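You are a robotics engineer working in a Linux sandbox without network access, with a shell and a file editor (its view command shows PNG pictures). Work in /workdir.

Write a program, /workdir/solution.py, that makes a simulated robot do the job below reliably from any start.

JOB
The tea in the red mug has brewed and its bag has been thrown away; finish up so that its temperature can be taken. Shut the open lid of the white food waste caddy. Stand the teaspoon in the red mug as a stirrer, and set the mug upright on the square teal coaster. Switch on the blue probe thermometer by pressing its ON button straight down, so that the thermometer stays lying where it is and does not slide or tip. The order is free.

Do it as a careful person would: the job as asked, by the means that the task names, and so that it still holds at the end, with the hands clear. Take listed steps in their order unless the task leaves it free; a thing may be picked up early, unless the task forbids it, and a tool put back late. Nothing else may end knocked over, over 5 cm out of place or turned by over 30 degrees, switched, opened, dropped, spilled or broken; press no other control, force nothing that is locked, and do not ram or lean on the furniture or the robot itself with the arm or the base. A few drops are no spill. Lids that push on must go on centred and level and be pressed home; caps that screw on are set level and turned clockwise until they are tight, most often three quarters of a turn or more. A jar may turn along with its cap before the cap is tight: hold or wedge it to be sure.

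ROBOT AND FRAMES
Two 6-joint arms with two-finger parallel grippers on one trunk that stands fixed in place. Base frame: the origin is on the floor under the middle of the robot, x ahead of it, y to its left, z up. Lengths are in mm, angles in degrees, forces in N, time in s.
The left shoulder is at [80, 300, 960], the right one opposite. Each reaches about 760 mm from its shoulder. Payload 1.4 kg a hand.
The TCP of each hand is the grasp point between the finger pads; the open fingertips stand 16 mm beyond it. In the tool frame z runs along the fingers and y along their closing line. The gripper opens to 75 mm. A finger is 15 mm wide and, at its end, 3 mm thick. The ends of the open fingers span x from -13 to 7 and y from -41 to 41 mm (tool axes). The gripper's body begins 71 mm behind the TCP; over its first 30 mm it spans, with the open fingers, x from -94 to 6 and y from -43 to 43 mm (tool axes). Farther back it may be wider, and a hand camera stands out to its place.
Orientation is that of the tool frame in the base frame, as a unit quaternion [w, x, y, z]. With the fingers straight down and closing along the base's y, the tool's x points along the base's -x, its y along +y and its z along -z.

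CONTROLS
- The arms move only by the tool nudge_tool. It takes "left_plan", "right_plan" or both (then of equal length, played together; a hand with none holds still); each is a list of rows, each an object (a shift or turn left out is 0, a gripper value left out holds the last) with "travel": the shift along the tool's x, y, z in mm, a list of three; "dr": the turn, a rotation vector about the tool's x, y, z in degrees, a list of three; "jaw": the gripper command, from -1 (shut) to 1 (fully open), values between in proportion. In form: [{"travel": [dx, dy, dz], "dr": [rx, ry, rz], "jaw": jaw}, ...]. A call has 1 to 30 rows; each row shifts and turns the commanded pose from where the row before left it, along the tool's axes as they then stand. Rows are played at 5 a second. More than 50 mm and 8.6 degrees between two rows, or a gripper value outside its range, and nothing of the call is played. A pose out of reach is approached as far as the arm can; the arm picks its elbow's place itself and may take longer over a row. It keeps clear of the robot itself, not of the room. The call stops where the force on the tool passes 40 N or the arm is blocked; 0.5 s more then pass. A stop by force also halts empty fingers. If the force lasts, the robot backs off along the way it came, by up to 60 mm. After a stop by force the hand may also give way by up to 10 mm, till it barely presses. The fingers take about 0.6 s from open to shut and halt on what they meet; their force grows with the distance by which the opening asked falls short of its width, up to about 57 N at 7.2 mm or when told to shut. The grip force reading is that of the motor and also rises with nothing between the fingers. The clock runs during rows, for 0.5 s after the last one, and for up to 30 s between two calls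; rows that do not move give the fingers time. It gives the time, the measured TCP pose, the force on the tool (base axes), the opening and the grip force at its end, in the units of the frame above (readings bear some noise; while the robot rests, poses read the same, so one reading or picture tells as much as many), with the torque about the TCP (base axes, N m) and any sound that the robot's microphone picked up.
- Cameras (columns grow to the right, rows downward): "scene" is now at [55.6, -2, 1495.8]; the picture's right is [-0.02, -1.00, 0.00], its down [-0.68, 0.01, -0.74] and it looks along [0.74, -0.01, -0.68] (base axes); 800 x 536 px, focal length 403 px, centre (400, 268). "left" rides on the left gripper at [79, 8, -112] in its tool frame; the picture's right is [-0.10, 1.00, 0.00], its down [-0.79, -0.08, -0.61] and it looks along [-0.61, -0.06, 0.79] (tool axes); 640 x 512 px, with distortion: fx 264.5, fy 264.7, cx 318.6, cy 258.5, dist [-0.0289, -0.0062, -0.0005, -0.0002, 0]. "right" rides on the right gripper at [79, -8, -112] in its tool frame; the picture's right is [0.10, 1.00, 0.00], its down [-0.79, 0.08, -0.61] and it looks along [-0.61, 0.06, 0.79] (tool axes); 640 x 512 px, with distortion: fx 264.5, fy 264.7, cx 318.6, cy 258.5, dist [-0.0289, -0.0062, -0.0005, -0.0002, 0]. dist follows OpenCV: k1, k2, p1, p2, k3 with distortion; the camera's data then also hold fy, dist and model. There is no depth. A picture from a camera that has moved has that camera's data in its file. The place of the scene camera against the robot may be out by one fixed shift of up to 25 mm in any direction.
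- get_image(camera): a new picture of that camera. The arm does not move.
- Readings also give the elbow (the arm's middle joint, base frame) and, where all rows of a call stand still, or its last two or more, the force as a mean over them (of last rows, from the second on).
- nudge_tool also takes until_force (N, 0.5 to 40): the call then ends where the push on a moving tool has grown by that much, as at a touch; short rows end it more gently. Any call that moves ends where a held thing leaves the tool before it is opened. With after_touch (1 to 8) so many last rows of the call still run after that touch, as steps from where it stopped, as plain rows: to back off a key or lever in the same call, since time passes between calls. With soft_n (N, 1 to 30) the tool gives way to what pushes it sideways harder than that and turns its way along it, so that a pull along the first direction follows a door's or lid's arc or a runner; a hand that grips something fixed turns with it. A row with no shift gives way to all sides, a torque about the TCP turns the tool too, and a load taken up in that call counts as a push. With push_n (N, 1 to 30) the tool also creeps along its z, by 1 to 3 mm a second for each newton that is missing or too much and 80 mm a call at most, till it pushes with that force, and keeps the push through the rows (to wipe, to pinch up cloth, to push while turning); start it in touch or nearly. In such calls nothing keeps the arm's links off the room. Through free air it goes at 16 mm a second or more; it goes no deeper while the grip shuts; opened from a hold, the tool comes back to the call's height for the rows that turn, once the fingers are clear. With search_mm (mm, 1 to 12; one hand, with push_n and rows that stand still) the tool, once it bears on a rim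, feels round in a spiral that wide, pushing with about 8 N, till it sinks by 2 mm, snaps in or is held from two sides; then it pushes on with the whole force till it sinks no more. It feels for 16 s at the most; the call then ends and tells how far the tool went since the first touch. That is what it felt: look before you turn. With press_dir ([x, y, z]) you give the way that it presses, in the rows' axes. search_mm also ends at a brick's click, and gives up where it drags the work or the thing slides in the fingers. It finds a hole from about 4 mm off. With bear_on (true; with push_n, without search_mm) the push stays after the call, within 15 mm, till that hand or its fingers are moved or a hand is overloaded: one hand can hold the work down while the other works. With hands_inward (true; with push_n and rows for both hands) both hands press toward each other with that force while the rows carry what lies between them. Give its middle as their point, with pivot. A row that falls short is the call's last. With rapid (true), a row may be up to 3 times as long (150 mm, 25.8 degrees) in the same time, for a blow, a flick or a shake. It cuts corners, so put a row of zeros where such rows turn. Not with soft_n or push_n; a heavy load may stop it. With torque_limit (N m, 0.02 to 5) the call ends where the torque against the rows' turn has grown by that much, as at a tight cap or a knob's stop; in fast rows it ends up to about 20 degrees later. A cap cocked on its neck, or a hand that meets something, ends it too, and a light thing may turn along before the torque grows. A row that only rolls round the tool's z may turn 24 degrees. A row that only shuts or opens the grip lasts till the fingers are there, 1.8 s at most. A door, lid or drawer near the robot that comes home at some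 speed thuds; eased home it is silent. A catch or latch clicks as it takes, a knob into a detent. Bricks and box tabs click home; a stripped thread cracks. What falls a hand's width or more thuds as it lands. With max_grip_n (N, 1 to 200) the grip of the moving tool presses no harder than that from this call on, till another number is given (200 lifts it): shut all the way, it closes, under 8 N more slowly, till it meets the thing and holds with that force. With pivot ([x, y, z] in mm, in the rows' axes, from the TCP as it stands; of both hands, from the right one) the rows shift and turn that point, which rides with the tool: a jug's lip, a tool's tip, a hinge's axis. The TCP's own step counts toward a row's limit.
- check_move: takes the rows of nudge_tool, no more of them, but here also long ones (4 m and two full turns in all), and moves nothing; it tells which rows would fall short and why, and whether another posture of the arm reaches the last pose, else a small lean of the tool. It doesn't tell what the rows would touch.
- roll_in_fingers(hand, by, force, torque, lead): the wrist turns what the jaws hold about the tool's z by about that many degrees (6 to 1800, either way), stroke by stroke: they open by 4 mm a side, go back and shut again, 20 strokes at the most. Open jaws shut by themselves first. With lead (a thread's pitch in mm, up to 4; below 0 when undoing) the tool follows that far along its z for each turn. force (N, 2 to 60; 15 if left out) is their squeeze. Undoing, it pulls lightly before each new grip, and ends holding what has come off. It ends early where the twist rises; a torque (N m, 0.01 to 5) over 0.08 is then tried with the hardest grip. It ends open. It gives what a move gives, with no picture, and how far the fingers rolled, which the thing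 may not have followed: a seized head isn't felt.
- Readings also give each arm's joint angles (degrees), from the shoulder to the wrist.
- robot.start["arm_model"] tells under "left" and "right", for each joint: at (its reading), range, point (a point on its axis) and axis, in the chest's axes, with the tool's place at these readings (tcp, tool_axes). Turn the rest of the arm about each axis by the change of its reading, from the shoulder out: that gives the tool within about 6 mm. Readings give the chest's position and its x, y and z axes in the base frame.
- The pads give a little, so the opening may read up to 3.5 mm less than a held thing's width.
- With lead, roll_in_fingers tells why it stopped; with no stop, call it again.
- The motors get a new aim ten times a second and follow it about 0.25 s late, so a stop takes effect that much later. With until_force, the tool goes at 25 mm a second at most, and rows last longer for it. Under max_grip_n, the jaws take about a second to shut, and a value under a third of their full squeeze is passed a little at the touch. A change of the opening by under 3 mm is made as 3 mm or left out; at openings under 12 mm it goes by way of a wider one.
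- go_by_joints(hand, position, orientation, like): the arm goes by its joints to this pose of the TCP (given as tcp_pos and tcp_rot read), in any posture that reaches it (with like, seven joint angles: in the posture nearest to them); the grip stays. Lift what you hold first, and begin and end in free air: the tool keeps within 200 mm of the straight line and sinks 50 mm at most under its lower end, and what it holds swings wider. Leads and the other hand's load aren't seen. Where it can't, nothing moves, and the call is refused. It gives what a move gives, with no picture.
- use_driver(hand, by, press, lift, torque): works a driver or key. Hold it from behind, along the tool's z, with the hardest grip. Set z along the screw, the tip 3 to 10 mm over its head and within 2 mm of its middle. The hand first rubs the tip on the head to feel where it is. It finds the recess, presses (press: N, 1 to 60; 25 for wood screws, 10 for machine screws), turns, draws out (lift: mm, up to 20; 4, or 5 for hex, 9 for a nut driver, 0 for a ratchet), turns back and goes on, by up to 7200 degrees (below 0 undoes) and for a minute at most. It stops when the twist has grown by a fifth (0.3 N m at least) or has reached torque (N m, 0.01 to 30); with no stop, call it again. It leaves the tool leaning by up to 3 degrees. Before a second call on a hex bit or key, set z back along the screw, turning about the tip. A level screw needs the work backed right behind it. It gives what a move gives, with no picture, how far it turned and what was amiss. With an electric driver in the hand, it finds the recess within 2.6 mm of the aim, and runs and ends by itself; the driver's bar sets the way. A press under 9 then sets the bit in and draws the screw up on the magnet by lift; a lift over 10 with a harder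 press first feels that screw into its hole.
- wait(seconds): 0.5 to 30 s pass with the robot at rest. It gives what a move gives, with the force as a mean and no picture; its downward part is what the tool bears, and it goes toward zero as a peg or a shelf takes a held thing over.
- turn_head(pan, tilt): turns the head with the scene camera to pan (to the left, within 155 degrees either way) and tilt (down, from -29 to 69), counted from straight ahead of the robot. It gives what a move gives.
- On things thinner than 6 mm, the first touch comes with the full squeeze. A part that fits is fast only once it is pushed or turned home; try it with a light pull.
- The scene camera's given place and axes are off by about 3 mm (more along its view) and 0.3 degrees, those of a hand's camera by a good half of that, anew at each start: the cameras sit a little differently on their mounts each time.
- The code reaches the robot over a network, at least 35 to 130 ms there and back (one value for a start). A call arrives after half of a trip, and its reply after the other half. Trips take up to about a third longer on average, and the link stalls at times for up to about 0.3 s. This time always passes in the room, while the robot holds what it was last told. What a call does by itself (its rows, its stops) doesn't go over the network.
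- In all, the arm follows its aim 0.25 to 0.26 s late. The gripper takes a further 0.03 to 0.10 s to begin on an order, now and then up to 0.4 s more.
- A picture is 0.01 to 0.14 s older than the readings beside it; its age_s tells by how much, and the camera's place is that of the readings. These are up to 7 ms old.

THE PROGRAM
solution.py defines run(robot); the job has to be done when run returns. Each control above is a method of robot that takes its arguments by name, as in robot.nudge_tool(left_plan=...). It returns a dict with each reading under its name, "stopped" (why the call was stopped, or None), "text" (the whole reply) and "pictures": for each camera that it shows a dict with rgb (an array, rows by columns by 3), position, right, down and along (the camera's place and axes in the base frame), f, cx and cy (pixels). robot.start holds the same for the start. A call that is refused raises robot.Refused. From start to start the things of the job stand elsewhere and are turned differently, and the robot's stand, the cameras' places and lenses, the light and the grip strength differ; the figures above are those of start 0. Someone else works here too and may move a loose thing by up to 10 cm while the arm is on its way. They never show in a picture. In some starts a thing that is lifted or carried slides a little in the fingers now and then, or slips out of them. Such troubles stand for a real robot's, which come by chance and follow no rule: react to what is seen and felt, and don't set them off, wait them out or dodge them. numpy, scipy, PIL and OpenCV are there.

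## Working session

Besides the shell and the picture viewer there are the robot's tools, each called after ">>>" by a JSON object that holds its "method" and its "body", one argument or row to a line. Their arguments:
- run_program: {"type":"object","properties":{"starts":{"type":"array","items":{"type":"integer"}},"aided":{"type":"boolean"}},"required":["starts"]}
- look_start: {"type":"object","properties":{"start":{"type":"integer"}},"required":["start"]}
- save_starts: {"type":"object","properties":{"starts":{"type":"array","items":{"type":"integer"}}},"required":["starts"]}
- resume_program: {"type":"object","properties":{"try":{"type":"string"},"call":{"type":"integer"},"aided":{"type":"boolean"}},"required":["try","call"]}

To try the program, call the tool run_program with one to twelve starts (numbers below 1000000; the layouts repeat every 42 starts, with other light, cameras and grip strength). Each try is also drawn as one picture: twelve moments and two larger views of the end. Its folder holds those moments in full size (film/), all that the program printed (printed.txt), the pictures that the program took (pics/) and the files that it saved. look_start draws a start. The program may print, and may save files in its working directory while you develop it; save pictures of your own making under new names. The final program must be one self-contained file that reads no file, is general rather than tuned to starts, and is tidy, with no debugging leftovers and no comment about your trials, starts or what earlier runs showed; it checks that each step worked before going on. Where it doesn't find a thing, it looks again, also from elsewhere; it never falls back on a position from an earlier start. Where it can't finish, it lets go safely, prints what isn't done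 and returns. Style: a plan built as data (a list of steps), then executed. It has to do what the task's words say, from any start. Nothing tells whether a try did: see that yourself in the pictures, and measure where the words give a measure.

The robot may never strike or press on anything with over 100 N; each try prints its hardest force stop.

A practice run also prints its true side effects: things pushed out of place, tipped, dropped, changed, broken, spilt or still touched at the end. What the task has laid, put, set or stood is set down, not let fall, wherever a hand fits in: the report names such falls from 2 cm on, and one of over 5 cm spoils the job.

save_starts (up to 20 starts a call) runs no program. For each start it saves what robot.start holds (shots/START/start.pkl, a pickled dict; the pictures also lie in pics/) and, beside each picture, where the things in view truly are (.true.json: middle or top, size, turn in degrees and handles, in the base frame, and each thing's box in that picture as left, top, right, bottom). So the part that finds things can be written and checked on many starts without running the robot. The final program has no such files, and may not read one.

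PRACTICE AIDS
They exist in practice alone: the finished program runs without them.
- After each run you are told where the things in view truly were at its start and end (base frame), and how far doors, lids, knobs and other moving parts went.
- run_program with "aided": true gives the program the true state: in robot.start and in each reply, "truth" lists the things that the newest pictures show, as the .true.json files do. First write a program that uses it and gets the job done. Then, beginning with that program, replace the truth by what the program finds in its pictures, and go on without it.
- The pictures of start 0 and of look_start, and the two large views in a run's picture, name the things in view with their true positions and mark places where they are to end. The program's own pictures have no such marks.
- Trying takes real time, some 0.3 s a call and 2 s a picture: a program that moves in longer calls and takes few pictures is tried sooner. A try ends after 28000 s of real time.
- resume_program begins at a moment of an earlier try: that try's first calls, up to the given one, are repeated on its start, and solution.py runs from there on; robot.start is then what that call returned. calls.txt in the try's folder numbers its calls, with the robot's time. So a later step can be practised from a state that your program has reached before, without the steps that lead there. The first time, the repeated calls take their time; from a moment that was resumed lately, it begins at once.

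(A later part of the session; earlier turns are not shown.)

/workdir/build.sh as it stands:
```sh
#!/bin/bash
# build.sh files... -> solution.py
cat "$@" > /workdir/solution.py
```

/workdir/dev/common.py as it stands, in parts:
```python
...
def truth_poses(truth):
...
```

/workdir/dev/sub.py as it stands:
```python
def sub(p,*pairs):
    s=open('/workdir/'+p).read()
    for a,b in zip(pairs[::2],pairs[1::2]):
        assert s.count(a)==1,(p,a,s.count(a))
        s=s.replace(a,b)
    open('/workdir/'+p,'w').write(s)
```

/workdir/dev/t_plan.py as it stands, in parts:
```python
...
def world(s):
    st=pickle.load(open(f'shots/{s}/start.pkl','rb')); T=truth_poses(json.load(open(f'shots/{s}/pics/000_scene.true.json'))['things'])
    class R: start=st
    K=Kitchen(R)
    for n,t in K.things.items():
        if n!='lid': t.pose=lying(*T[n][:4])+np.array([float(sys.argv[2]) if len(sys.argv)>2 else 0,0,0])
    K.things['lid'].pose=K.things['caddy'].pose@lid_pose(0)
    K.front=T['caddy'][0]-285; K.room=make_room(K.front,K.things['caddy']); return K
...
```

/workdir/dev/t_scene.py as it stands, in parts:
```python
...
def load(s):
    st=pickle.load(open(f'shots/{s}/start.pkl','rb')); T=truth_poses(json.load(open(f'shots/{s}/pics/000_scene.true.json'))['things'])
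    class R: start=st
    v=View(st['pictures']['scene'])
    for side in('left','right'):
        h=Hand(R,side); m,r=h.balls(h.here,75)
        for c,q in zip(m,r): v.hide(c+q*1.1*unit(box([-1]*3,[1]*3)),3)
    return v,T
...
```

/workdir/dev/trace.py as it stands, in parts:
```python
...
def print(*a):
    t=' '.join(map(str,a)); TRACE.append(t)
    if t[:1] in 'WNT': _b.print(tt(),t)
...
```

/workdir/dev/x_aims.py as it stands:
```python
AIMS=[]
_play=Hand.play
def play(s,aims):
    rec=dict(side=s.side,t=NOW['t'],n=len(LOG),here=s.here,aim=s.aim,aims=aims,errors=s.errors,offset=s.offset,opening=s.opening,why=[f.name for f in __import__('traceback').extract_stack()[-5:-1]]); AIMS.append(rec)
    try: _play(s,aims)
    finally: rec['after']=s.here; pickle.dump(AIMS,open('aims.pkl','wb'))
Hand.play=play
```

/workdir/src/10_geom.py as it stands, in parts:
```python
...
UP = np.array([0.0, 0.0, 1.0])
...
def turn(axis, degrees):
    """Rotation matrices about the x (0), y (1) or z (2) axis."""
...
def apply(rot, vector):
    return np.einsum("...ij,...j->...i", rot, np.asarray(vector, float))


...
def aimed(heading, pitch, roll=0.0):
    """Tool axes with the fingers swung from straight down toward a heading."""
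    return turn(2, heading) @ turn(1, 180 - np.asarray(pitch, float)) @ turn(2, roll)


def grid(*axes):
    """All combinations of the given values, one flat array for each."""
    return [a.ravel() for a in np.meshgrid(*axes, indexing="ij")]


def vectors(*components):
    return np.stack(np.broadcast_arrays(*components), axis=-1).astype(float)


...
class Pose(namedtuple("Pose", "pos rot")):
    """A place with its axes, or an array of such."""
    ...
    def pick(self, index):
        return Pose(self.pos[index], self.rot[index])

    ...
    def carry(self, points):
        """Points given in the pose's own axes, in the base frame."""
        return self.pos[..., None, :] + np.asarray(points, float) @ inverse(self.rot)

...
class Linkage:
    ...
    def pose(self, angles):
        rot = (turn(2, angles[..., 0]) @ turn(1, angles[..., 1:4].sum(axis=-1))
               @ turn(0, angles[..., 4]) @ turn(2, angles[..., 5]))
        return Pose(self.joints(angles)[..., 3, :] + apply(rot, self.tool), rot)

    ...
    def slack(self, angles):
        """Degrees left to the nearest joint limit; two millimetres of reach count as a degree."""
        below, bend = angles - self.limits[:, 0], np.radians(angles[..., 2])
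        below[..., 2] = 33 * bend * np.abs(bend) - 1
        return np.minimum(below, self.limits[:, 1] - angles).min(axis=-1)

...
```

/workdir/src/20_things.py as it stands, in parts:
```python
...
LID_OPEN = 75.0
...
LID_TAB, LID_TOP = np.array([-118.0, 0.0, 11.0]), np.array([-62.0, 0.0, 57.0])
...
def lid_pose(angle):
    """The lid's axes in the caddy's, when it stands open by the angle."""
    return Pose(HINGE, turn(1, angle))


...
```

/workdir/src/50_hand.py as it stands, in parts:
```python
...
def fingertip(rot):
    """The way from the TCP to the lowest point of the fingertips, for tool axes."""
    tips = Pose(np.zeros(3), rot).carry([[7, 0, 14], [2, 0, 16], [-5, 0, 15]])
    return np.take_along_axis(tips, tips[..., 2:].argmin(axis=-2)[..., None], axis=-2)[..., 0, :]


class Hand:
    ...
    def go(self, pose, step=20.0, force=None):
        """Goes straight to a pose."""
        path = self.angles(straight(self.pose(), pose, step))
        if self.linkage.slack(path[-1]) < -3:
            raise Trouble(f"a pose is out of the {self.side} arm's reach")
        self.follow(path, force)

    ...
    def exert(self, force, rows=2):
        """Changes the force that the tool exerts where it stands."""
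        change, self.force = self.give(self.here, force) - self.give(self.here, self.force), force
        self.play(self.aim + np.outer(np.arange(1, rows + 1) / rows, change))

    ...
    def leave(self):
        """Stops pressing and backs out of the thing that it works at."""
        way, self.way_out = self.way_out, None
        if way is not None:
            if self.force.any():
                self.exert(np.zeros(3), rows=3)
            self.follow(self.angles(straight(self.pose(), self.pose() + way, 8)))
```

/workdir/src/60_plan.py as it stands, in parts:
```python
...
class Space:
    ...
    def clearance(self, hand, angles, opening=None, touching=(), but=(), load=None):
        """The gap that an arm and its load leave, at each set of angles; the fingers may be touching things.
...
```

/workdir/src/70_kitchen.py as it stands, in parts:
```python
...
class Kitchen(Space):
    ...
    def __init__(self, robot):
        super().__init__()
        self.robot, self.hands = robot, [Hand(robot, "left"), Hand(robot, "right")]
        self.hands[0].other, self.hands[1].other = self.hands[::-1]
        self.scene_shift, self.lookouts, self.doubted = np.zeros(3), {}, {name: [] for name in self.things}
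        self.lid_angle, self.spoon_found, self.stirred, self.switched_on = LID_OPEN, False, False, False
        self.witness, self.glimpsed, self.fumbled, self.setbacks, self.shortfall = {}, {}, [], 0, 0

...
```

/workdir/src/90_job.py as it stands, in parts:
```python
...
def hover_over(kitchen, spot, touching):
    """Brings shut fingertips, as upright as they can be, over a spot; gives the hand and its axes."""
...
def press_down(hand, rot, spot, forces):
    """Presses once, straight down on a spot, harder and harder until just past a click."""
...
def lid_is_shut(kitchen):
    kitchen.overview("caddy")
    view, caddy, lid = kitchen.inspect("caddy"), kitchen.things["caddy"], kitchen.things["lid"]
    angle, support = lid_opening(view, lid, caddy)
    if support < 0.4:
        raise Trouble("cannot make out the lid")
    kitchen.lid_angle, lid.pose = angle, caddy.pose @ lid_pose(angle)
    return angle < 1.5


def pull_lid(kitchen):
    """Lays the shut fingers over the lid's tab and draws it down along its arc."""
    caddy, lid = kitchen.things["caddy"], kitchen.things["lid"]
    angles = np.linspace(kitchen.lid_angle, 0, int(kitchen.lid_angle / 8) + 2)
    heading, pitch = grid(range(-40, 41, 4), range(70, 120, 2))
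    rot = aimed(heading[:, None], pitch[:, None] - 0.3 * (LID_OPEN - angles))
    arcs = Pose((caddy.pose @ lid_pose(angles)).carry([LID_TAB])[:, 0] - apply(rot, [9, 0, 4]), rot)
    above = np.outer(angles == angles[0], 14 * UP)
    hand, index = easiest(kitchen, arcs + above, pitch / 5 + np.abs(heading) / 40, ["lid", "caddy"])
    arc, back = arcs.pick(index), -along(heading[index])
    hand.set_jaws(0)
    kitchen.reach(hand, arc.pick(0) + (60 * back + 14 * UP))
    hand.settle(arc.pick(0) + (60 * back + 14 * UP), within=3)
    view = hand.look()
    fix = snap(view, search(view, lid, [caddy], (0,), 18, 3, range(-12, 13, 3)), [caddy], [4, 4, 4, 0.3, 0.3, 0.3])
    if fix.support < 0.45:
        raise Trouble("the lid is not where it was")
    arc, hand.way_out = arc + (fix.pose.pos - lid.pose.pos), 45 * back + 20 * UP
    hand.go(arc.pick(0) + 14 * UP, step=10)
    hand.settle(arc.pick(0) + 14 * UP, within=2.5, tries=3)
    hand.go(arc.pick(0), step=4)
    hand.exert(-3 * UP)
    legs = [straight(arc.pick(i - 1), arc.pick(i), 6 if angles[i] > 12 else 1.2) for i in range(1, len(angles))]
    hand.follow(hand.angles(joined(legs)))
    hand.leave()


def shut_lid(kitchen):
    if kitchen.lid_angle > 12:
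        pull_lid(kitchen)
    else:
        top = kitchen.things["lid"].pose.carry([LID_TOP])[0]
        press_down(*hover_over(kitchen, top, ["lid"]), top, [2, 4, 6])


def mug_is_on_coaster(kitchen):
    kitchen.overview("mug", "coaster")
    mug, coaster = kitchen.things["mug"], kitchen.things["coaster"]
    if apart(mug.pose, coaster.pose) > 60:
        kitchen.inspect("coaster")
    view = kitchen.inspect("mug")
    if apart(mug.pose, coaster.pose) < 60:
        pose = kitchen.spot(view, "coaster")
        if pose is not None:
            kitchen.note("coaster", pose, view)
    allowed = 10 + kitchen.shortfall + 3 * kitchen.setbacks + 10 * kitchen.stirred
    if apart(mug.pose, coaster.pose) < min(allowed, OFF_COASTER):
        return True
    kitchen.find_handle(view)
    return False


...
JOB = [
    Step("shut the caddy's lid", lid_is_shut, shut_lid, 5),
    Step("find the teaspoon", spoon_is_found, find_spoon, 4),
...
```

View /tmp/s.png

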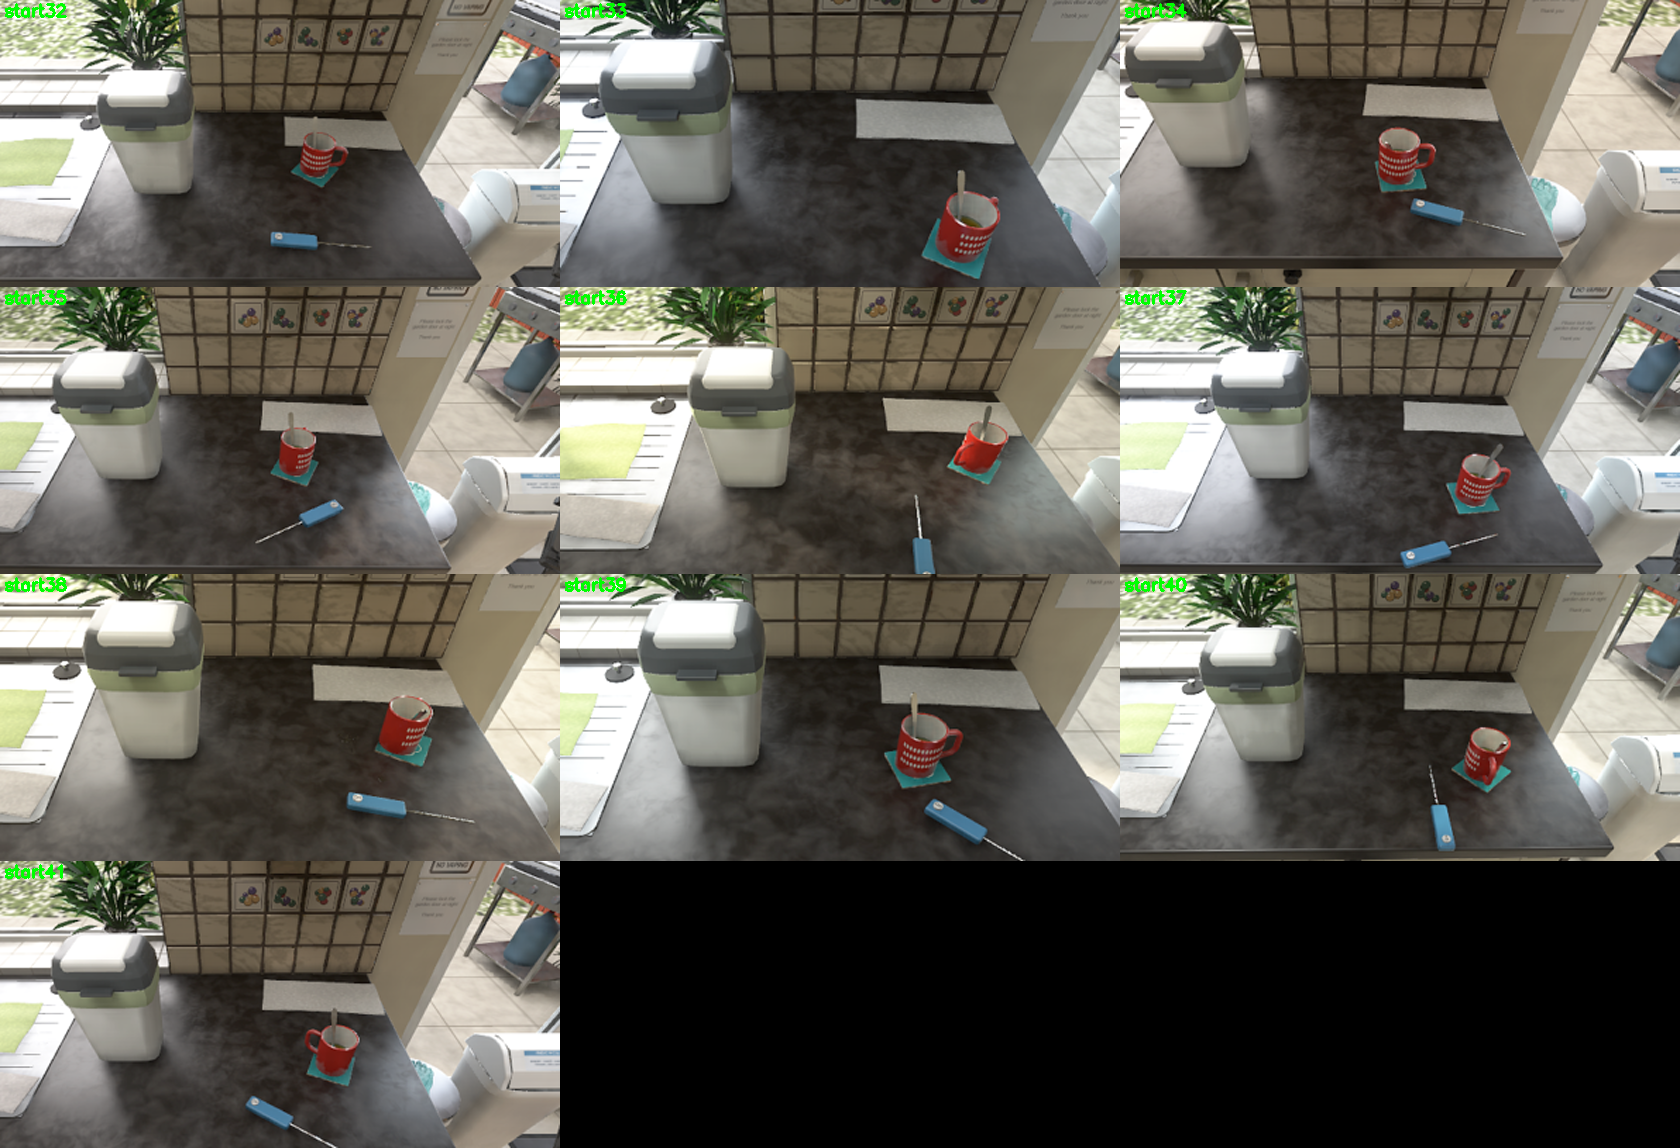

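>>> {"method": "save_starts", "body": {
  "starts": [32,33,34,35,36,37,38,39,40,41]
}}

```text
shots/32: start.pkl, pics/000_scene.true.json, pics/000_right.true.json, pics/000_left.true.json
shots/33: start.pkl, pics/000_scene.true.json, pics/000_right.true.json, pics/000_left.true.json
shots/34: start.pkl, pics/000_scene.true.json, pics/000_right.true.json, pics/000_left.true.json
shots/35: start.pkl, pics/000_scene.true.json, pics/000_right.true.json, pics/000_left.true.json
shots/36: start.pkl, pics/000_scene.true.json, pics/000_right.true.json, pics/000_left.true.json
shots/37: start.pkl, pics/000_scene.true.json, pics/000_right.true.json, pics/000_left.true.json
shots/38: start.pkl, pics/000_scene.true.json, pics/000_right.true.json, pics/000_left.true.json
shots/39: start.pkl, pics/000_scene.true.json, pics/000_right.true.json, pics/000_left.true.json
shots/40: start.pkl, pics/000_scene.true.json, pics/000_right.true.json, pics/000_left.true.json
shots/41: start.pkl, pics/000_scene.true.json, pics/000_right.true.json, pics/000_left.true.json
```

```bash
cd /workdir && cat > dev/t_lid2.py <<'E'
import sys; args=sys.argv[1:]; sys.argv=sys.argv[:1]
exec(open('/workdir/dev/t_plan.py').read())
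np.set_printoptions(precision=1,suppress=True,linewidth=200)
import collections
print(collections.Counter(tuple(truth_poses(json.load(open(f'shots/{s}/pics/000_scene.true.json'))['things'])['caddy'][:2]) for s in range(42)))
for s,dx in [(22,0),(34,-5),(34,0),(34,5),(34,10),(34,15)]:
    K=world(s); caddy=K.things['caddy']; caddy.pose+=np.array([dx,0,0]); K.things['lid'].pose=caddy.pose@lid_pose(75)
    angles = np.linspace(75, 0, 11)
    heading, pitch = grid([0], range(86, 126, 4))
    rot = aimed(heading[:, None], pitch[:, None] - 0.3 * (LID_OPEN - angles))
    arcs = Pose((caddy.pose @ lid_pose(angles)).carry([LID_TAB])[:, 0] - apply(rot, [9, 0, 4]), rot)
    h=K.hands[0]
    for up in (14,0):
        a=h.angles(arcs+np.outer(angles==75,up*UP)); print(s,dx,up,'slack',h.linkage.slack(a)[:,0],'elbow',a[:,0,2].max().round())
    print('   gap',K.clearance(h,a,opening=0,touching=['lid','caddy']).min(axis=1))
print(pitch)
E
python dev/t_lid2.py; grep -h "lid " runs/03[023]*/trace.txt | grep "true" | awk '$NF<10{print $3}' | sort -n | tr '\n' ' '; grep -h "EASIEST .'lid'" runs/03[023]*/trace.txt | awk '{print $(NF-1),$NF}' | sort | uniq -c
```

```text
Counter({(np.float64(660.0), np.float64(200.0)): 16, (np.float64(660.0), np.float64(250.0)): 7, (np.float64(660.0), np.float64(150.0)): 5, (np.float64(660.0), np.float64(300.0)): 3, (np.float64(710.0), np.float64(150.0)): 2, (np.float64(710.0), np.float64(250.0)): 2, (np.float64(660.0), np.float64(100.0)): 2, (np.float64(710.0), np.float64(200.0)): 2, (660.0, 0.0): 1, (np.float64(710.0), np.float64(350.0)): 1, (np.float64(760.0), np.float64(300.0)): 1})
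22 0 14 slack [-13.   -5.5   1.5   7.8  13.6  18.6  23.   26.4  29.   30.6] elbow 56.0
22 0 0 slack [-8.1 -0.8  6.  12.2 17.8 22.8 26.9 30.1 32.5 33.8] elbow 59.0
   gap [ 57.   39.3  29.6  19.8  10.    0.4  -8.9 -17.2 -25.9 -34.9]
34 -5 14 slack [-30.9 -23.2 -16.2  -9.9  -4.5   0.2   4.    7.    9.1  10.3] elbow 34.0
34 -5 0 slack [-26.1 -18.5 -11.8  -5.7  -0.5   3.9   7.6  10.4  12.3  13.3] elbow 38.0
   gap [ 90.   78.8  53.4  29.9  10.    0.4  -8.9 -17.2 -25.9 -34.9]
34 0 14 slack [-33.2 -25.4 -18.3 -12.1  -6.6  -2.    1.8   4.7   6.8   8. ] elbow 30.0
34 0 0 slack [-28.3 -20.7 -13.9  -7.9  -2.7   1.7   5.3   8.1   9.9  10.9] elbow 34.0
   gap [ 90.1  85.6  60.   35.9  13.8   0.4  -8.9 -17.2 -25.9 -34.9]
34 5 14 slack [-35.4 -27.6 -20.6 -14.3  -8.8  -4.2  -0.4   2.5   4.5   5.6] elbow 26.0
34 5 0 slack [-30.5 -23.  -16.1 -10.1  -4.9  -0.5   3.    5.8   7.6   8.5] elbow 31.0
   gap [ 90.9  90.   67.   42.5  19.7   0.4  -8.9 -17.2 -25.9 -34.9]
34 10 14 slack [-37.7 -29.9 -22.8 -16.5 -11.   -6.4  -2.7   0.2   2.2   3.3] elbow 21.0
34 10 0 slack [-32.8 -25.2 -18.4 -12.3  -7.1  -2.7   0.8   3.4   5.2   6.1] elbow 27.0
   gap [ 91.5  90.   74.1  49.6  26.5   5.2  -8.9 -17.2 -25.9 -34.9]
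34 15 14 slack [-40.  -32.1 -25.  -18.8 -13.3  -8.7  -4.9  -2.1  -0.1   0.9] elbow 14.0
34 15 0 slack [-35.1 -27.5 -20.6 -14.6  -9.4  -5.   -1.5   1.1   2.9   3.7] elbow 22.0
   gap [ 91.9  90.   81.3  56.9  33.8  12.3  -7.3 -17.2 -25.9 -34.9]
[ 86  90  94  98 102 106 110 114 118 122]
-1.8 -1.7 -1.1 -1.0 -0.8 -0.8 -0.6 -0.6 -0.6 -0.6 -0.5 -0.5 -0.5 -0.4 -0.4 -0.4 -0.4 -0.4 -0.4 -0.4 -0.3 -0.3 -0.3 -0.3 -0.2 -0.1 -0.1 -0.0 0.0 0.0 0.4 0.7 0.7 1.0 1.1 1.2 1.5       1 left p100
      1 left p84
      1 left p85
      6 left p86
     10 left p88
      2 left p89
      6 left p90
      4 left p94
      1 left p96
      4 left p98
```

```bash
cd /workdir && python dev/t_plan.py 'range(32,42)' 5 | cut -c1-200; ls runs/034_start34/pics | tr '\n' ' ' | cut -c1-900
```

```text
32 | R(-29,p66 drag e33/60)>634,-26,-70 R(-30,p58 e46/41)>p58 | R(2,p29 cant22 e39/55)>575,-129,-37 R(-46,p20 e45/74)>p78 5s
33 | R(-34,p58 e38/105)>p58 | L(-4,p20 e67/74)>428,129,105 R(-49,p28 e41/102)>p62 6s
34 | L(-7,p58 e45/64)>586,24,-40 R(-33,p58 e50/35)>p58 | L(-47,p30 e49/53)>527,134,-78 L(-49,p28 e66/46)>p86 5s
35 | R(19,p58 e32/58)>p58 | L(10,p23 cant12 e51/90)>428,129,105 R(-49,p28 e41/76)>p70 4s
36 | R(-25,p58 e31/49)>p58 | R(-4,p20 e46/60)>454,-108,-93 R(-45,p10 e39/76)>p84 4s
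37 | R(-34,p50 e59/83)>p50 | L(-50,p40 e87/41)>477,-111,-88 R(-42,p20 e43/113)>p86 6s
38 | R(-7,p58 e61/42)>p58 | R(8,p12 cant12 e41/74)>477,-134,-82 R(-45,p10 e40/71)>p84 3s
39 | R(-31,p50 e57/64)>p50 | R(-47,p30 e89/70)>442,-86,93 R(-48,p0 e66/94)>p82 4s
40 | R(60,p66 handle e35/100)>p66 | L(7,p24 cant22 e53/74)>510,168,-143 L(-7,p30 e59/57)>475,55,101 R(-49,p28 e41/88)>p70 5s
41 | R(-32,p50 e37/71)>p50 | L(-4,p20 e62/74)>428,129,105 R(-49,p28 e41/83)>p62 4s
000_left.json 000_left.png 000_right.json 000_right.png 000_scene.json 000_scene.png 003_left.json 003_left.png 006_left.json 006_left.png 009_left.json 009_left.png 014_right.json 014_right.png 016_right.json 016_right.png 019_right.json 019_right.png 022_scene.json 022_scene.png 023_scene.json 023_scene.png 024_scene.json 024_scene.png 025_scene.json 025_scene.png 026_scene.json 026_scene.png 027_scene.json 027_scene.png 028_scene.json 028_scene.png 031_left.json 031_left.png 034_scene.json 034_scene.png 037_left.json 037_left.png 040_scene.json 040_scene.png 043_left.json 043_left.png 046_scene.json 046_scene.png 049_left.json 049_left.png 053_left.json 053_left.png 064_scene.json 064_scene.png 066_left.json 066_left.png 069_scene.json 069_scene.png 071_left.json 071_left.png 074_scene.json 074_scene.png 076_right.json 076_right.png 080_left.json 080_left.png 084_left.json 084_left.pn
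```

```bash
cd /workdir && cp -r src old/src_034 && python - <<'E'
exec(open('dev/sub.py').read())
sub('src/90_job.py',
'''    return angle < 1.5
''','''    return kitchen.lid_pressed and angle < 2.5
''',
'''    heading, pitch = grid(range(-40, 41, 4), range(70, 120, 2))
    rot = aimed(heading[:, None], pitch[:, None] - 0.3 * (LID_OPEN - angles))
    arcs = Pose((caddy.pose @ lid_pose(angles)).carry([LID_TAB])[:, 0] - apply(rot, [9, 0, 4]), rot)
    above = np.outer(angles == angles[0], 14 * UP)
    hand, index = easiest(kitchen, arcs + above, pitch / 5 + np.abs(heading) / 40, ["lid", "caddy"])
''','''    heading, pitch, roll, overhang = grid(range(-40, 41, 4), range(70, 124, 2), (-60, -40, 0, 40, 60), (12, 6))
    rot = aimed(heading[:, None], pitch[:, None] - 0.3 * (LID_OPEN - angles))
    tabs = (caddy.pose @ lid_pose(angles)).carry([LID_TAB])[:, 0]
    arcs = Pose(tabs - apply(rot, vectors(9, 0, 16 - overhang)[:, None]), rot @ turn(2, roll)[:, None])
    costs = pitch / 5 + np.abs(heading) / 40 + np.abs(roll) / 40 - overhang / 3
    hand, index = easiest(kitchen, arcs + np.outer(angles == angles[0], 14 * UP), costs, ["lid", "caddy"])
''',
'''def shut_lid(kitchen):
    if kitchen.lid_angle > 12:
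        pull_lid(kitchen)
    else:
        top = kitchen.things["lid"].pose.carry([LID_TOP])[0]
        press_down(*hover_over(kitchen, top, ["lid"]), top, [2, 4, 6])
''','''def press_lid(kitchen):
    """Presses the lid home by its top, where the caddy cannot tip."""
    top = kitchen.things["lid"].pose.carry([LID_TOP])[0]
    hand, rot = hover_over(kitchen, top, ["lid"])
    hand.go(Pose(top - fingertip(rot), rot), step=3)
    hand.exert(-6 * UP, rows=8)
    kitchen.lid_pressed = True
    hand.leave()


def shut_lid(kitchen):
    (pull_lid if kitchen.lid_angle > 12 else press_lid)(kitchen)
''',
'lid_is_shut, shut_lid, 5)','lid_is_shut, shut_lid, 6)',
'3 * kitchen.setbacks + 10 * kitchen.stirred','2 * kitchen.setbacks + 10 * kitchen.stirred')
sub('src/70_kitchen.py',
'''        self.lid_angle, self.spoon_found, self.stirred, self.switched_on = LID_OPEN, False, False, False
''','''        self.lid_angle, self.lid_pressed = LID_OPEN, False
        self.spoon_found, self.stirred, self.switched_on = False, False, False
''')
E
cat > dev/t_lid2.py <<'E'
import sys; args=sys.argv[1:]; sys.argv=sys.argv[:1]
exec(open('/workdir/dev/t_plan.py').read())
np.set_printoptions(precision=1,suppress=True,linewidth=200)
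_ea=easiest
class Stop(Exception): pass
def easiest(K,tools,costs,touching):
    t=time.time(); h,i=_ea(K,tools,costs,touching); P=tools.pick(i); a=h.angles(P); L=sys._getframe(1).f_locals
    print(f" | {h.side} h{L['heading'][i]} p{L['pitch'][i]} r{L['roll'][i]} o{L['overhang'][i] if 'overhang' in L else ''} slack {h.linkage.slack(a).min():.0f} gap {K.clearance(h,a,opening=0,touching=touching).min():.0f} {time.time()-t:.1f}s",end=''); raise Stop
for s,dx in [(0,0),(36,0),(20,0),(2,0),(22,0),(22,10),(34,-10),(34,-5),(34,0),(34,5),(34,10),(34,15),(34,20)]:
    K=world(s); caddy=K.things['caddy']; caddy.pose+=np.array([dx,0,0]); print(s,caddy.pose.pos[:2],end='')
    for ang in (75,0):
        K.lid_angle=ang; K.things['lid'].pose=caddy.pose@lid_pose(ang)
        try: shut_lid(K)
        except Stop: pass
        except Trouble as e: print(' |',e,end='')
    print()
E
python dev/t_lid2.py
```

```text
0 [660. 200.] | left h0 p88 r0 o12 slack 6 gap 41 2.2s | left h-12 p71 r0 o slack 8 gap 45 0.1s
36 [660. 100.] | left h-8 p92 r0 o12 slack 5 gap 33 2.0s | left h-18 p74 r0 o slack 6 gap 40 0.1s
20 [660. 250.] | left h0 p86 r0 o12 slack 6 gap 38 1.8s | left h-6 p71 r0 o slack 10 gap 47 0.1s
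2 [710. 150.] | left h-8 p100 r0 o12 slack 4 gap 22 1.2s | left h-12 p80 r0 o slack 6 gap 41 0.0s
22 [710. 350.] | left h0 p96 r0 o12 slack 5 gap 34 1.2s | left h6 p77 r0 o slack 6 gap 45 0.0s
22 [720. 350.] | left h0 p98 r0 o12 slack 4 gap 29 1.5s | left h6 p80 r0 o slack 8 gap 44 0.0s
34 [750. 300.] | left h-8 p102 r60 o12 slack 3 gap 55 1.0s | left h0 p86 r0 o slack 9 gap 45 0.0s
34 [755. 300.] | left h-12 p104 r60 o12 slack 3 gap 50 0.9s | left h0 p86 r0 o slack 7 gap 45 0.0s
34 [760. 300.] | left h-8 p108 r60 o12 slack 4 gap 44 0.8s | left h0 p86 r0 o slack 5 gap 45 0.0s
34 [765. 300.] | left h-12 p110 r60 o12 slack 3 gap 37 0.9s | left h0 p89 r0 o slack 9 gap 45 0.0s
34 [770. 300.] | left h-12 p114 r60 o12 slack 3 gap 28 0.9s | left h0 p89 r0 o slack 6 gap 45 0.0s
34 [775. 300.] | left h-12 p112 r60 o6 slack 3 gap 35 0.9s | left h0 p89 r0 o slack 4 gap 45 0.0s
34 [780. 300.] | cannot reach the lid | left h0 p92 r0 o slack 7 gap 44 0.0s
```

```bash
cd /workdir && ./build.sh src/*.py dev/common.py dev/trace.py dev/x_aims.py && cp solution.py old/sol_035.py && awk 'length>120{print FILENAME": "FNR": "length}' src/*.py
```

```text
(no output)
```

>>> {"method": "run_program", "body": {
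  "starts": [34,76,118,160,37,38,80,78],
  "aided": true
}}

```text
start 34: the program ran to its end; ended at 571 s after 267 calls; force stops 0; side effects: none; picture: runs/036_start34/film.png
truly, at the start (base frame, mm): caddy lid middle [808.0, 300.0, 1155.0], turned to 75.0 degrees (shut 0.0, open 75.0); probe thermometer button middle [584.0, -143.0, 918.0], slid to -0.0 (shut 0.0, open 3.0); teaspoon middle [495.0, 5.0, 905.0], turned -81.0 degrees; mug middle [650.0, 52.0, 946.0], turned -46.0 degrees; coaster middle [682.0, -113.0, 903.0], turned 96.0 degrees; probe thermometer middle [552.0, -228.0, 908.0], turned -110.0 degrees; food waste caddy middle [760.0, 300.0, 1008.0], turned -90.0 degrees; cleaning cloth middle [621.0, 615.0, 906.0], its own corners [[593.0, 742.0, 904.0], [558.0, 506.0, 904.0], [561.0, 505.0, 906.0], [595.0, 739.0, 906.0]], 56% lying open
truly, at the end (base frame, mm): caddy lid middle [760.0, 300.0, 1145.0], turned to -0.0 degrees (shut 0.0, open 75.0); probe thermometer button middle [585.0, -142.0, 918.0], slid to -0.0 (shut 0.0, open 3.0); teaspoon middle [676.0, -101.0, 966.0], turned -40.0 degrees; mug middle [677.0, -124.0, 952.0], turned -109.0 degrees; coaster middle [684.0, -112.0, 903.0], turned 96.0 degrees; probe thermometer middle [553.0, -228.0, 908.0], turned -111.0 degrees; cleaning cloth middle [621.0, 615.0, 906.0], its own corners [[593.0, 742.0, 904.0], [558.0, 506.0, 904.0], [561.0, 505.0, 906.0], [595.0, 739.0, 906.0]], 56% lying open
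truly, parts that move: caddy lid turns from 0 (shut) to 75 (open) degrees: 75 at the start, -0 to 75 on the way, -0 at the end; probe thermometer button slides from 0 (shut) to 3 (open) mm: -0 at the start, -0 to 3 on the way, -0 at the end; end cupboard door turns from 0 (shut) to 105 (open) degrees: 0 at the start, 0 to 0 on the way, 0 at the end
 571 The job is done.

start 76: the program ran to its end; ended at 452 s after 199 calls; force stops 0; side effects: none; picture: runs/036_start76/film.png
truly, at the start (base frame, mm): caddy lid middle [808.0, 300.0, 1155.0], turned to 75.0 degrees (shut 0.0, open 75.0); probe thermometer button middle [584.0, -143.0, 918.0], slid to -0.0 (shut 0.0, open 3.0); teaspoon middle [495.0, 5.0, 905.0], turned -81.0 degrees; mug middle [650.0, 52.0, 946.0], turned -46.0 degrees; coaster middle [682.0, -113.0, 903.0], turned 96.0 degrees; probe thermometer middle [552.0, -228.0, 908.0], turned -110.0 degrees; food waste caddy middle [760.0, 300.0, 1008.0], turned -90.0 degrees; cleaning cloth middle [621.0, 615.0, 906.0], its own corners [[593.0, 742.0, 904.0], [558.0, 506.0, 904.0], [561.0, 505.0, 906.0], [595.0, 739.0, 906.0]], 56% lying open
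truly, at the end (base frame, mm): caddy lid middle [761.0, 300.0, 1145.0], turned to -0.0 degrees (shut 0.0, open 75.0); probe thermometer button middle [584.0, -143.0, 918.0], slid to -0.0 (shut 0.0, open 3.0); teaspoon middle [677.0, -102.0, 966.0], turned -43.0 degrees; mug middle [679.0, -125.0, 952.0], turned -107.0 degrees; coaster middle [682.0, -113.0, 903.0], turned 96.0 degrees; probe thermometer middle [552.0, -228.0, 908.0], turned -110.0 degrees; cleaning cloth middle [621.0, 615.0, 906.0], its own corners [[593.0, 742.0, 904.0], [558.0, 506.0, 904.0], [561.0, 505.0, 906.0], [595.0, 739.0, 906.0]], 56% lying open
truly, parts that move: caddy lid turns from 0 (shut) to 75 (open) degrees: 75 at the start, -0 to 75 on the way, -0 at the end; probe thermometer button slides from 0 (shut) to 3 (open) mm: -0 at the start, -0 to 3 on the way, -0 at the end; end cupboard door turns from 0 (shut) to 105 (open) degrees: 0 at the start, 0 to 0 on the way, 0 at the end
 451 The job is done.

start 118: the program ran to its end; ended at 498 s after 223 calls; force stops 0; side effects: none; picture: runs/036_start118/film.png
truly, at the start (base frame, mm): caddy lid middle [808.0, 300.0, 1155.0], turned to 75.0 degrees (shut 0.0, open 75.0); probe thermometer button middle [584.0, -143.0, 918.0], slid to -0.0 (shut 0.0, open 3.0); teaspoon middle [495.0, 5.0, 905.0], turned -81.0 degrees; mug middle [650.0, 52.0, 946.0], turned -46.0 degrees; coaster middle [682.0, -113.0, 903.0], turned 96.0 degrees; probe thermometer middle [552.0, -228.0, 908.0], turned -110.0 degrees; food waste caddy middle [760.0, 300.0, 1008.0], turned -90.0 degrees; cleaning cloth middle [621.0, 615.0, 906.0], its own corners [[593.0, 742.0, 904.0], [558.0, 506.0, 904.0], [561.0,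 505.0, 906.0], [595.0, 739.0, 906.0]], 56% lying open
truly, at the end (base frame, mm): caddy lid middle [760.0, 300.0, 1145.0], turned to -0.0 degrees (shut 0.0, open 75.0); probe thermometer button middle [584.0, -143.0, 918.0], slid to -0.0 (shut 0.0, open 3.0); teaspoon middle [679.0, -101.0, 966.0], turned -43.0 degrees; mug middle [686.0, -125.0, 952.0], turned -92.0 degrees; coaster middle [682.0, -113.0, 903.0], turned 96.0 degrees; probe thermometer middle [552.0, -228.0, 908.0], turned -111.0 degrees; cleaning cloth middle [621.0, 615.0, 906.0], its own corners [[593.0, 742.0, 904.0], [558.0, 506.0, 904.0], [561.0, 505.0, 906.0], [595.0, 739.0, 906.0]], 56% lying open
truly, parts that move: caddy lid turns from 0 (shut) to 75 (open) degrees: 75 at the start, -0 to 75 on the way, -0 at the end; probe thermometer button slides from 0 (shut) to 3 (open) mm: -0 at the start, -0 to 3 on the way, -0 at the end; end cupboard door turns from 0 (shut) to 105 (open) degrees: 0 at the start, 0 to 0 on the way, 0 at the end
 110 While trying to shut the caddy's lid: the left arm was stopped (stopped in row 9 (left hand): the arm was blocked (hand on something outside); the commanded pose is now the measured one)
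 347 While trying to stand the teaspoon in the mug: the spoon is not where it was
 498 The job is done.

start 160: the program ran to its end; ended at 460 s after 211 calls; force stops 0; side effects: none; picture: runs/036_start160/film.png
truly, at the start (base frame, mm): caddy lid middle [808.0, 300.0, 1155.0], turned to 75.0 degrees (shut 0.0, open 75.0); probe thermometer button middle [584.0, -143.0, 918.0], slid to -0.0 (shut 0.0, open 3.0); teaspoon middle [495.0, 5.0, 905.0], turned -81.0 degrees; mug middle [650.0, 52.0, 946.0], turned -46.0 degrees; coaster middle [682.0, -113.0, 903.0], turned 96.0 degrees; probe thermometer middle [552.0, -228.0, 908.0], turned -110.0 degrees; food waste caddy middle [760.0, 300.0, 1008.0], turned -90.0 degrees; cleaning cloth middle [621.0, 615.0, 906.0], its own corners [[593.0, 742.0, 904.0], [558.0, 506.0, 904.0], [561.0, 505.0, 906.0], [595.0, 739.0, 906.0]], 56% lying open
truly, at the end (base frame, mm): caddy lid middle [759.0, 300.0, 1145.0], turned to -0.0 degrees (shut 0.0, open 75.0); probe thermometer button middle [584.0, -143.0, 918.0], slid to -0.0 (shut 0.0, open 3.0); teaspoon middle [671.0, -104.0, 966.0], turned -40.0 degrees; mug middle [673.0, -129.0, 952.0], turned -107.0 degrees; coaster middle [682.0, -113.0, 903.0], turned 96.0 degrees; probe thermometer middle [552.0, -228.0, 908.0], turned -110.0 degrees; cleaning cloth middle [621.0, 615.0, 906.0], its own corners [[593.0, 742.0, 904.0], [558.0, 506.0, 904.0], [561.0, 505.0, 906.0], [595.0, 739.0, 906.0]], 56% lying open
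truly, parts that move: caddy lid turns from 0 (shut) to 75 (open) degrees: 75 at the start, -0 to 75 on the way, -0 at the end; probe thermometer button slides from 0 (shut) to 3 (open) mm: -0 at the start, -0 to 3 on the way, -0 at the end; end cupboard door turns from 0 (shut) to 105 (open) degrees: 0 at the start, 0 to 0 on the way, 0 at the end
 345 While trying to stand the teaspoon in the mug: the spoon is not where it was
 460 The job is done.

start 37: the program ran to its end; ended at 354 s after 167 calls; force stops 0; side effects: none; picture: runs/036_start37/film.png
truly, at the start (base frame, mm): caddy lid middle [708.0, 200.0, 1155.0], turned to 75.0 degrees (shut 0.0, open 75.0); probe thermometer button middle [381.0, -103.0, 918.0], slid to -0.0 (shut 0.0, open 3.0); teaspoon middle [501.0, 122.0, 905.0], turned 15.0 degrees; mug middle [539.0, -33.0, 946.0], turned -27.0 degrees; coaster middle [547.0, -269.0, 903.0], turned 96.0 degrees; probe thermometer middle [407.0, -191.0, 908.0], turned -73.0 degrees; cleaning cloth middle [521.0, 515.0, 906.0], its own corners [[493.0, 642.0, 904.0], [458.0, 406.0, 904.0], [461.0, 405.0, 906.0], [495.0, 639.0, 906.0]], 56% lying open; food waste caddy middle [660.0, 200.0, 1008.0], turned -90.0 degrees; dishwasher door middle [430.0, 450.0, 520.0], turned to -0.0 degrees (shut 0.0, open 88.0); end cupboard door middle [409.0, -137.0, 511.0], turned to 0.0 degrees (shut 0.0, open 105.0)
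truly, at the end (base frame, mm): caddy lid middle [659.0, 200.0, 1145.0], turned to -0.0 degrees (shut 0.0, open 75.0); probe thermometer button middle [381.0, -103.0, 918.0], slid to -0.0 (shut 0.0, open 3.0); teaspoon middle [568.0, -256.0, 973.0], turned -159.0 degrees; mug middle [552.0, -284.0, 952.0], turned -85.0 degrees; coaster middle [547.0, -269.0, 903.0], turned 96.0 degrees; probe thermometer middle [407.0, -191.0, 908.0], turned -73.0 degrees; cleaning cloth middle [521.0, 515.0, 906.0], its own corners [[493.0, 642.0, 904.0], [458.0, 406.0, 904.0], [461.0, 405.0, 906.0], [495.0, 639.0, 906.0]], 56% lying open
truly, parts that move: caddy lid turns from 0 (shut) to 75 (open) degrees: 75 at the start, -0 to 75 on the way, -0 at the end; probe thermometer button slides from 0 (shut) to 3 (open) mm: -0 at the start, -0 to 3 on the way, -0 at the end; dishwasher door turns from 0 (shut) to 88 (open) degrees: -0 at the start, -0 to -0 on the way, -0 at the end; end cupboard door turns from 0 (shut) to 105 (open) degrees: 0 at the start, 0 to 0 on the way, 0 at the end
 354 The job is done.

start 38: the program ran to its end; ended at 361 s after 165 calls; force stops 0; side effects: none; picture: runs/036_start38/film.png
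truly, at the start (base frame, mm): caddy lid middle [758.0, 150.0, 1155.0], turned to 75.0 degrees (shut 0.0, open 75.0); probe thermometer button middle [544.0, -221.0, 918.0], slid to -0.0 (shut 0.0, open 3.0); teaspoon middle [510.0, -65.0, 905.0], turned -61.0 degrees; mug middle [665.0, -189.0, 946.0], turned -1.0 degrees; coaster middle [696.0, -352.0, 903.0], turned -120.0 degrees; probe thermometer middle [523.0, -310.0, 908.0], turned -103.0 degrees; cleaning cloth middle [571.0, 465.0, 906.0], its own corners [[543.0, 592.0, 904.0], [508.0, 356.0, 904.0], [511.0, 355.0, 906.0], [545.0, 589.0, 906.0]], 56% lying open; dishwasher door middle [480.0, 400.0, 520.0], turned to -0.0 degrees (shut 0.0, open 88.0); end cupboard door middle [459.0, -187.0, 511.0], turned to 0.0 degrees (shut 0.0, open 105.0); food waste caddy middle [710.0, 150.0, 1008.0], turned -90.0 degrees
truly, at the end (base frame, mm): caddy lid middle [709.0, 150.0, 1145.0], turned to -0.0 degrees (shut 0.0, open 75.0); probe thermometer button middle [544.0, -221.0, 918.0], slid to -0.0 (shut 0.0, open 3.0); teaspoon middle [723.0, -345.0, 974.0], turned 179.0 degrees; mug middle [720.0, -350.0, 952.0], turned -4.0 degrees; coaster middle [696.0, -352.0, 903.0], turned -119.0 degrees; probe thermometer middle [523.0, -310.0, 908.0], turned -103.0 degrees; cleaning cloth middle [571.0, 465.0, 906.0], its own corners [[543.0, 592.0, 904.0], [508.0, 356.0, 904.0], [511.0, 355.0, 906.0], [545.0, 589.0, 906.0]], 56% lying open
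truly, parts that move: caddy lid turns from 0 (shut) to 75 (open) degrees: 75 at the start, -0 to 75 on the way, -0 at the end; probe thermometer button slides from 0 (shut) to 3 (open) mm: -0 at the start, -0 to 3 on the way, -0 at the end; dishwasher door turns from 0 (shut) to 88 (open) degrees: -0 at the start, -0 to -0 on the way, -0 at the end; end cupboard door turns from 0 (shut) to 105 (open) degrees: 0 at the start, 0 to 0 on the way, 0 at the end
 361 The job is done.

start 80: the program ran to its end; ended at 367 s after 165 calls; force stops 0; side effects: none; picture: runs/036_start80/film.png
truly, at the start (base frame, mm): caddy lid middle [758.0, 150.0, 1155.0], turned to 75.0 degrees (shut 0.0, open 75.0); probe thermometer button middle [544.0, -221.0, 918.0], slid to -0.0 (shut 0.0, open 3.0); teaspoon middle [510.0, -65.0, 905.0], turned -61.0 degrees; mug middle [665.0, -189.0, 946.0], turned -1.0 degrees; coaster middle [696.0, -352.0, 903.0], turned -120.0 degrees; probe thermometer middle [523.0, -310.0, 908.0], turned -103.0 degrees; cleaning cloth middle [571.0, 465.0, 906.0], its own corners [[543.0, 592.0, 904.0], [508.0, 356.0, 904.0], [511.0, 355.0, 906.0], [545.0, 589.0, 906.0]], 56% lying open; dishwasher door middle [480.0, 400.0, 520.0], turned to -0.0 degrees (shut 0.0, open 88.0); end cupboard door middle [459.0, -187.0, 511.0], turned to 0.0 degrees (shut 0.0, open 105.0); food waste caddy middle [710.0, 150.0, 1008.0], turned -90.0 degrees
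truly, at the end (base frame, mm): caddy lid middle [710.0, 150.0, 1145.0], turned to -0.0 degrees (shut 0.0, open 75.0); probe thermometer button middle [544.0, -221.0, 918.0], slid to -0.0 (shut 0.0, open 3.0); teaspoon middle [724.0, -352.0, 973.0], turned 170.0 degrees; mug middle [722.0, -357.0, 952.0], turned -14.0 degrees; coaster middle [698.0, -352.0, 903.0], turned -119.0 degrees; probe thermometer middle [523.0, -310.0, 908.0], turned -103.0 degrees; cleaning cloth middle [571.0, 465.0, 906.0], its own corners [[543.0, 592.0, 904.0], [508.0, 356.0, 904.0], [511.0, 355.0, 906.0], [545.0, 589.0, 906.0]], 56% lying open
truly, parts that move: caddy lid turns from 0 (shut) to 75 (open) degrees: 75 at the start, -0 to 75 on the way, -0 at the end; probe thermometer button slides from 0 (shut) to 3 (open) mm: -0 at the start, -0 to 3 on the way, -0 at the end; dishwasher door turns from 0 (shut) to 88 (open) degrees: -0 at the start, -0 to -0 on the way, -0 at the end; end cupboard door turns from 0 (shut) to 105 (open) degrees: 0 at the start, 0 to 0 on the way, 0 at the end
 276 While trying to stand the teaspoon in the mug: what looked like the spoon does not from near by
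 367 The job is done.

start 78: the program ran to its end; ended at 337 s after 160 calls; force stops 0; side effects: none; picture: runs/036_start78/film.png
truly, at the start (base frame, mm): caddy lid middle [708.0, 100.0, 1155.0], turned to 75.0 degrees (shut 0.0, open 75.0); probe thermometer button middle [379.0, -222.0, 918.0], slid to -0.0 (shut 0.0, open 3.0); teaspoon middle [516.0, -135.0, 905.0], turned -159.0 degrees; mug middle [672.0, -101.0, 946.0], turned 147.0 degrees; coaster middle [674.0, -416.0, 903.0], turned 52.0 degrees; probe thermometer middle [469.0, -237.0, 908.0], turned -9.0 degrees; cleaning cloth middle [521.0, 415.0, 906.0], its own corners [[493.0, 542.0, 904.0], [458.0, 306.0, 904.0], [461.0, 305.0, 906.0], [495.0, 539.0, 906.0]], 56% lying open; dishwasher door middle [430.0, 350.0, 520.0], turned to -0.0 degrees (shut 0.0, open 88.0); end cupboard door middle [409.0, -237.0, 511.0], turned to 0.0 degrees (shut 0.0, open 105.0); food waste caddy middle [660.0, 100.0, 1008.0], turned -90.0 degrees
truly, at the end (base frame, mm): caddy lid middle [659.0, 100.0, 1145.0], turned to -0.0 degrees (shut 0.0, open 75.0); probe thermometer button middle [379.0, -222.0, 918.0], slid to -0.0 (shut 0.0, open 3.0); teaspoon middle [702.0, -415.0, 973.0], turned 169.0 degrees; mug middle [676.0, -397.0, 952.0], turned 107.0 degrees; coaster middle [674.0, -416.0, 903.0], turned 52.0 degrees; probe thermometer middle [469.0, -237.0, 908.0], turned -9.0 degrees; cleaning cloth middle [521.0, 415.0, 906.0], its own corners [[493.0, 542.0, 904.0], [458.0, 306.0, 904.0], [461.0, 305.0, 906.0], [495.0, 539.0, 906.0]], 56% lying open
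truly, parts that move: caddy lid turns from 0 (shut) to 75 (open) degrees: 75 at the start, -0 to 75 on the way, -0 at the end; probe thermometer button slides from 0 (shut) to 3 (open) mm: -0 at the start, -0 to 3 on the way, -0 at the end; dishwasher door turns from 0 (shut) to 88 (open) degrees: -0 at the start, -0 to -0 on the way, -0 at the end; end cupboard door turns from 0 (shut) to 105 (open) degrees: 0 at the start, 0 to 0 on the way, 0 at the end
 337 The job is done.
```

```bash
cd /workdir && python dev/odd.py 036 | cut -c1-200 | grep -v "glance"; for s in 34 76 118 160; do echo == $s; grep -E "lid|heard|While" runs/036_start$s/trace.txt | cut -c1-120 | head -14; done
```

```text
== 036_start118 mLp58 mRp58 sLp30 sLp30 sLp28 | 52 | right p23 -9.0 | 498 END 64 cpu 78 real 1222
While trying to shut the caddy's lid: the left arm was stopped (stopped in row 9 (left hand): the arm was blocked (hand on something outside); the commanded pose is now the measured one)
While trying to stand the teaspoon in the mug: the spoon is not where it was
== 036_start160 mLp58 mRp58 sLp30 sLp28 sLp28 | 18 0 0.55 | right p23 -6.0 | 460 END 62 cpu 78 real 1155
While trying to stand the teaspoon in the mug: the spoon is not where it was
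== 036_start34 mLp58 mRp58 mRp58 mRp58 sLp30 sLp28 | 52 | right p23 -6.0 | 571 END 72 cpu 90 real 1596
== 036_start37 mRp50 sLp40 sRp10 | 47 | right p8 -6.0 | 354 END 49 cpu 65 real 892
  58   lid 76.3 sup 0.59 true 75.0
 105   #16 inspect caddy r sup 0.80 dz -2 moved 2 err [11, 7, 0] yaw 3 tilt 0/0
 105   lid -0.6 sup 0.76 true 1.2
== 036_start38 mRp58 sRp12 sRp10 | 27 38 0.83 | right p8 -6.0 | 361 END 51 cpu 65 real 875
  57   lid 76.4 sup 0.62 true 75.0
 246   #34 hold w 7.3 sup 0.97 shift [-1. -3. -0.] turn [-1. -1.  0.] z 928 err [-3, 0, 4] yaw -0 tilt 1/11
 249   #35 hold w 7.3 sup 0.95 shift [-0. -0. -1.] turn [-0.  0. -1.] z 924 err [-2, -3, 3] yaw -2 tilt 1/12
== 036_start76 mLp58 mRp58 sLp30 sLp28 | 16 0 0.53 | right p23 -6.0 | 451 END 59 cpu 75 real 1222
== 036_start78 mRp58 sRp20 sRp20 | 0 130 | right p8 -9.0 | 337 END 50 cpu 67 real 844
== 036_start80 mRp58 sRp12 sRp10 | 180 | right p8 -9.0 | 367 END 54 cpu 71 real 936
 135   #18 inspect caddy l sup 0.90 dz -1 moved 1 err [11, 3, 0] yaw 0 tilt 0/0
While trying to stand the teaspoon in the mug: what looked like the spoon does not from near by
== 34
  60   lid 75.0 sup 0.88 true 75.0
  60 EASIEST ['lid', 'caddy'] left p106
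  69   #14 lid track 0.75 [ 1.  -5.1  5.7]
  82   heard thud
 102   lid 0.6 sup 0.87 true -0.0
 102 EASIEST ['lid'] left p86
 129   lid 0.6 sup 0.90 true -0.0
 562   heard click
{'name': 'probe thermometer button', 'centre': [585.0, -142.0, 918.0], 'handles': [[585.0, -142.0, 921.0]], 'moves': 'sl
== 76
  60   lid 74.6 sup 0.91 true 75.0
  60 EASIEST ['lid', 'caddy'] left p106
  69   #14 lid track 0.79 [ 1.1 -4.9  4.9]
  81   heard thud
 102   lid -0.4 sup 0.88 true -0.0
 102 EASIEST ['lid'] left p86
 128   lid 1.2 sup 0.84 true -0.0
 442   heard click
{'name': 'probe thermometer button', 'centre': [584.0, -143.0, 918.0], 'handles': [[584.0, -143.0, 921.0]], 'moves': 'sl
== 118
  56   lid 75.8 sup 0.88 true 75.0
  56 EASIEST ['lid', 'caddy'] left p106
  65   #14 lid track 0.79 [ 1.  -6.1  5.6]
  78   heard thud
  97   lid 0.5 sup 0.85 true -0.0
  97 EASIEST ['lid'] left p86
While trying to shut the caddy's lid: the left arm was stopped (stopped in row 9 (left hand): the arm was blocked (hand 
 123   lid 0.9 sup 0.87 true -0.0
 123 EASIEST ['lid'] left p89
 146   lid 0.9 sup 0.89 true -0.0
While trying to stand the teaspoon in the mug: the spoon is not where it was
 489   heard click
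{'name': 'probe thermometer button', 'centre': [584.0, -143.0, 918.0], 'handles': [[584.0, -143.0, 921.0]], 'moves': 'sl
== 160
  57   lid 75.8 sup 0.88 true 75.0
  57 EASIEST ['lid', 'caddy'] left p110
  66   #14 lid track 0.75 [-5.  -5.9  7. ]
  78   heard thud
  98   lid 1.0 sup 0.85 true -0.0
  98 EASIEST ['lid'] left p89
 124   lid 1.6 sup 0.77 true -0.0
While trying to stand the teaspoon in the mug: the spoon is not where it was
 450   heard click
{'name': 'probe thermometer button', 'centre': [584.0, -143.0, 918.0], 'handles': [[584.0, -143.0, 921.0]], 'moves': 'sl
```

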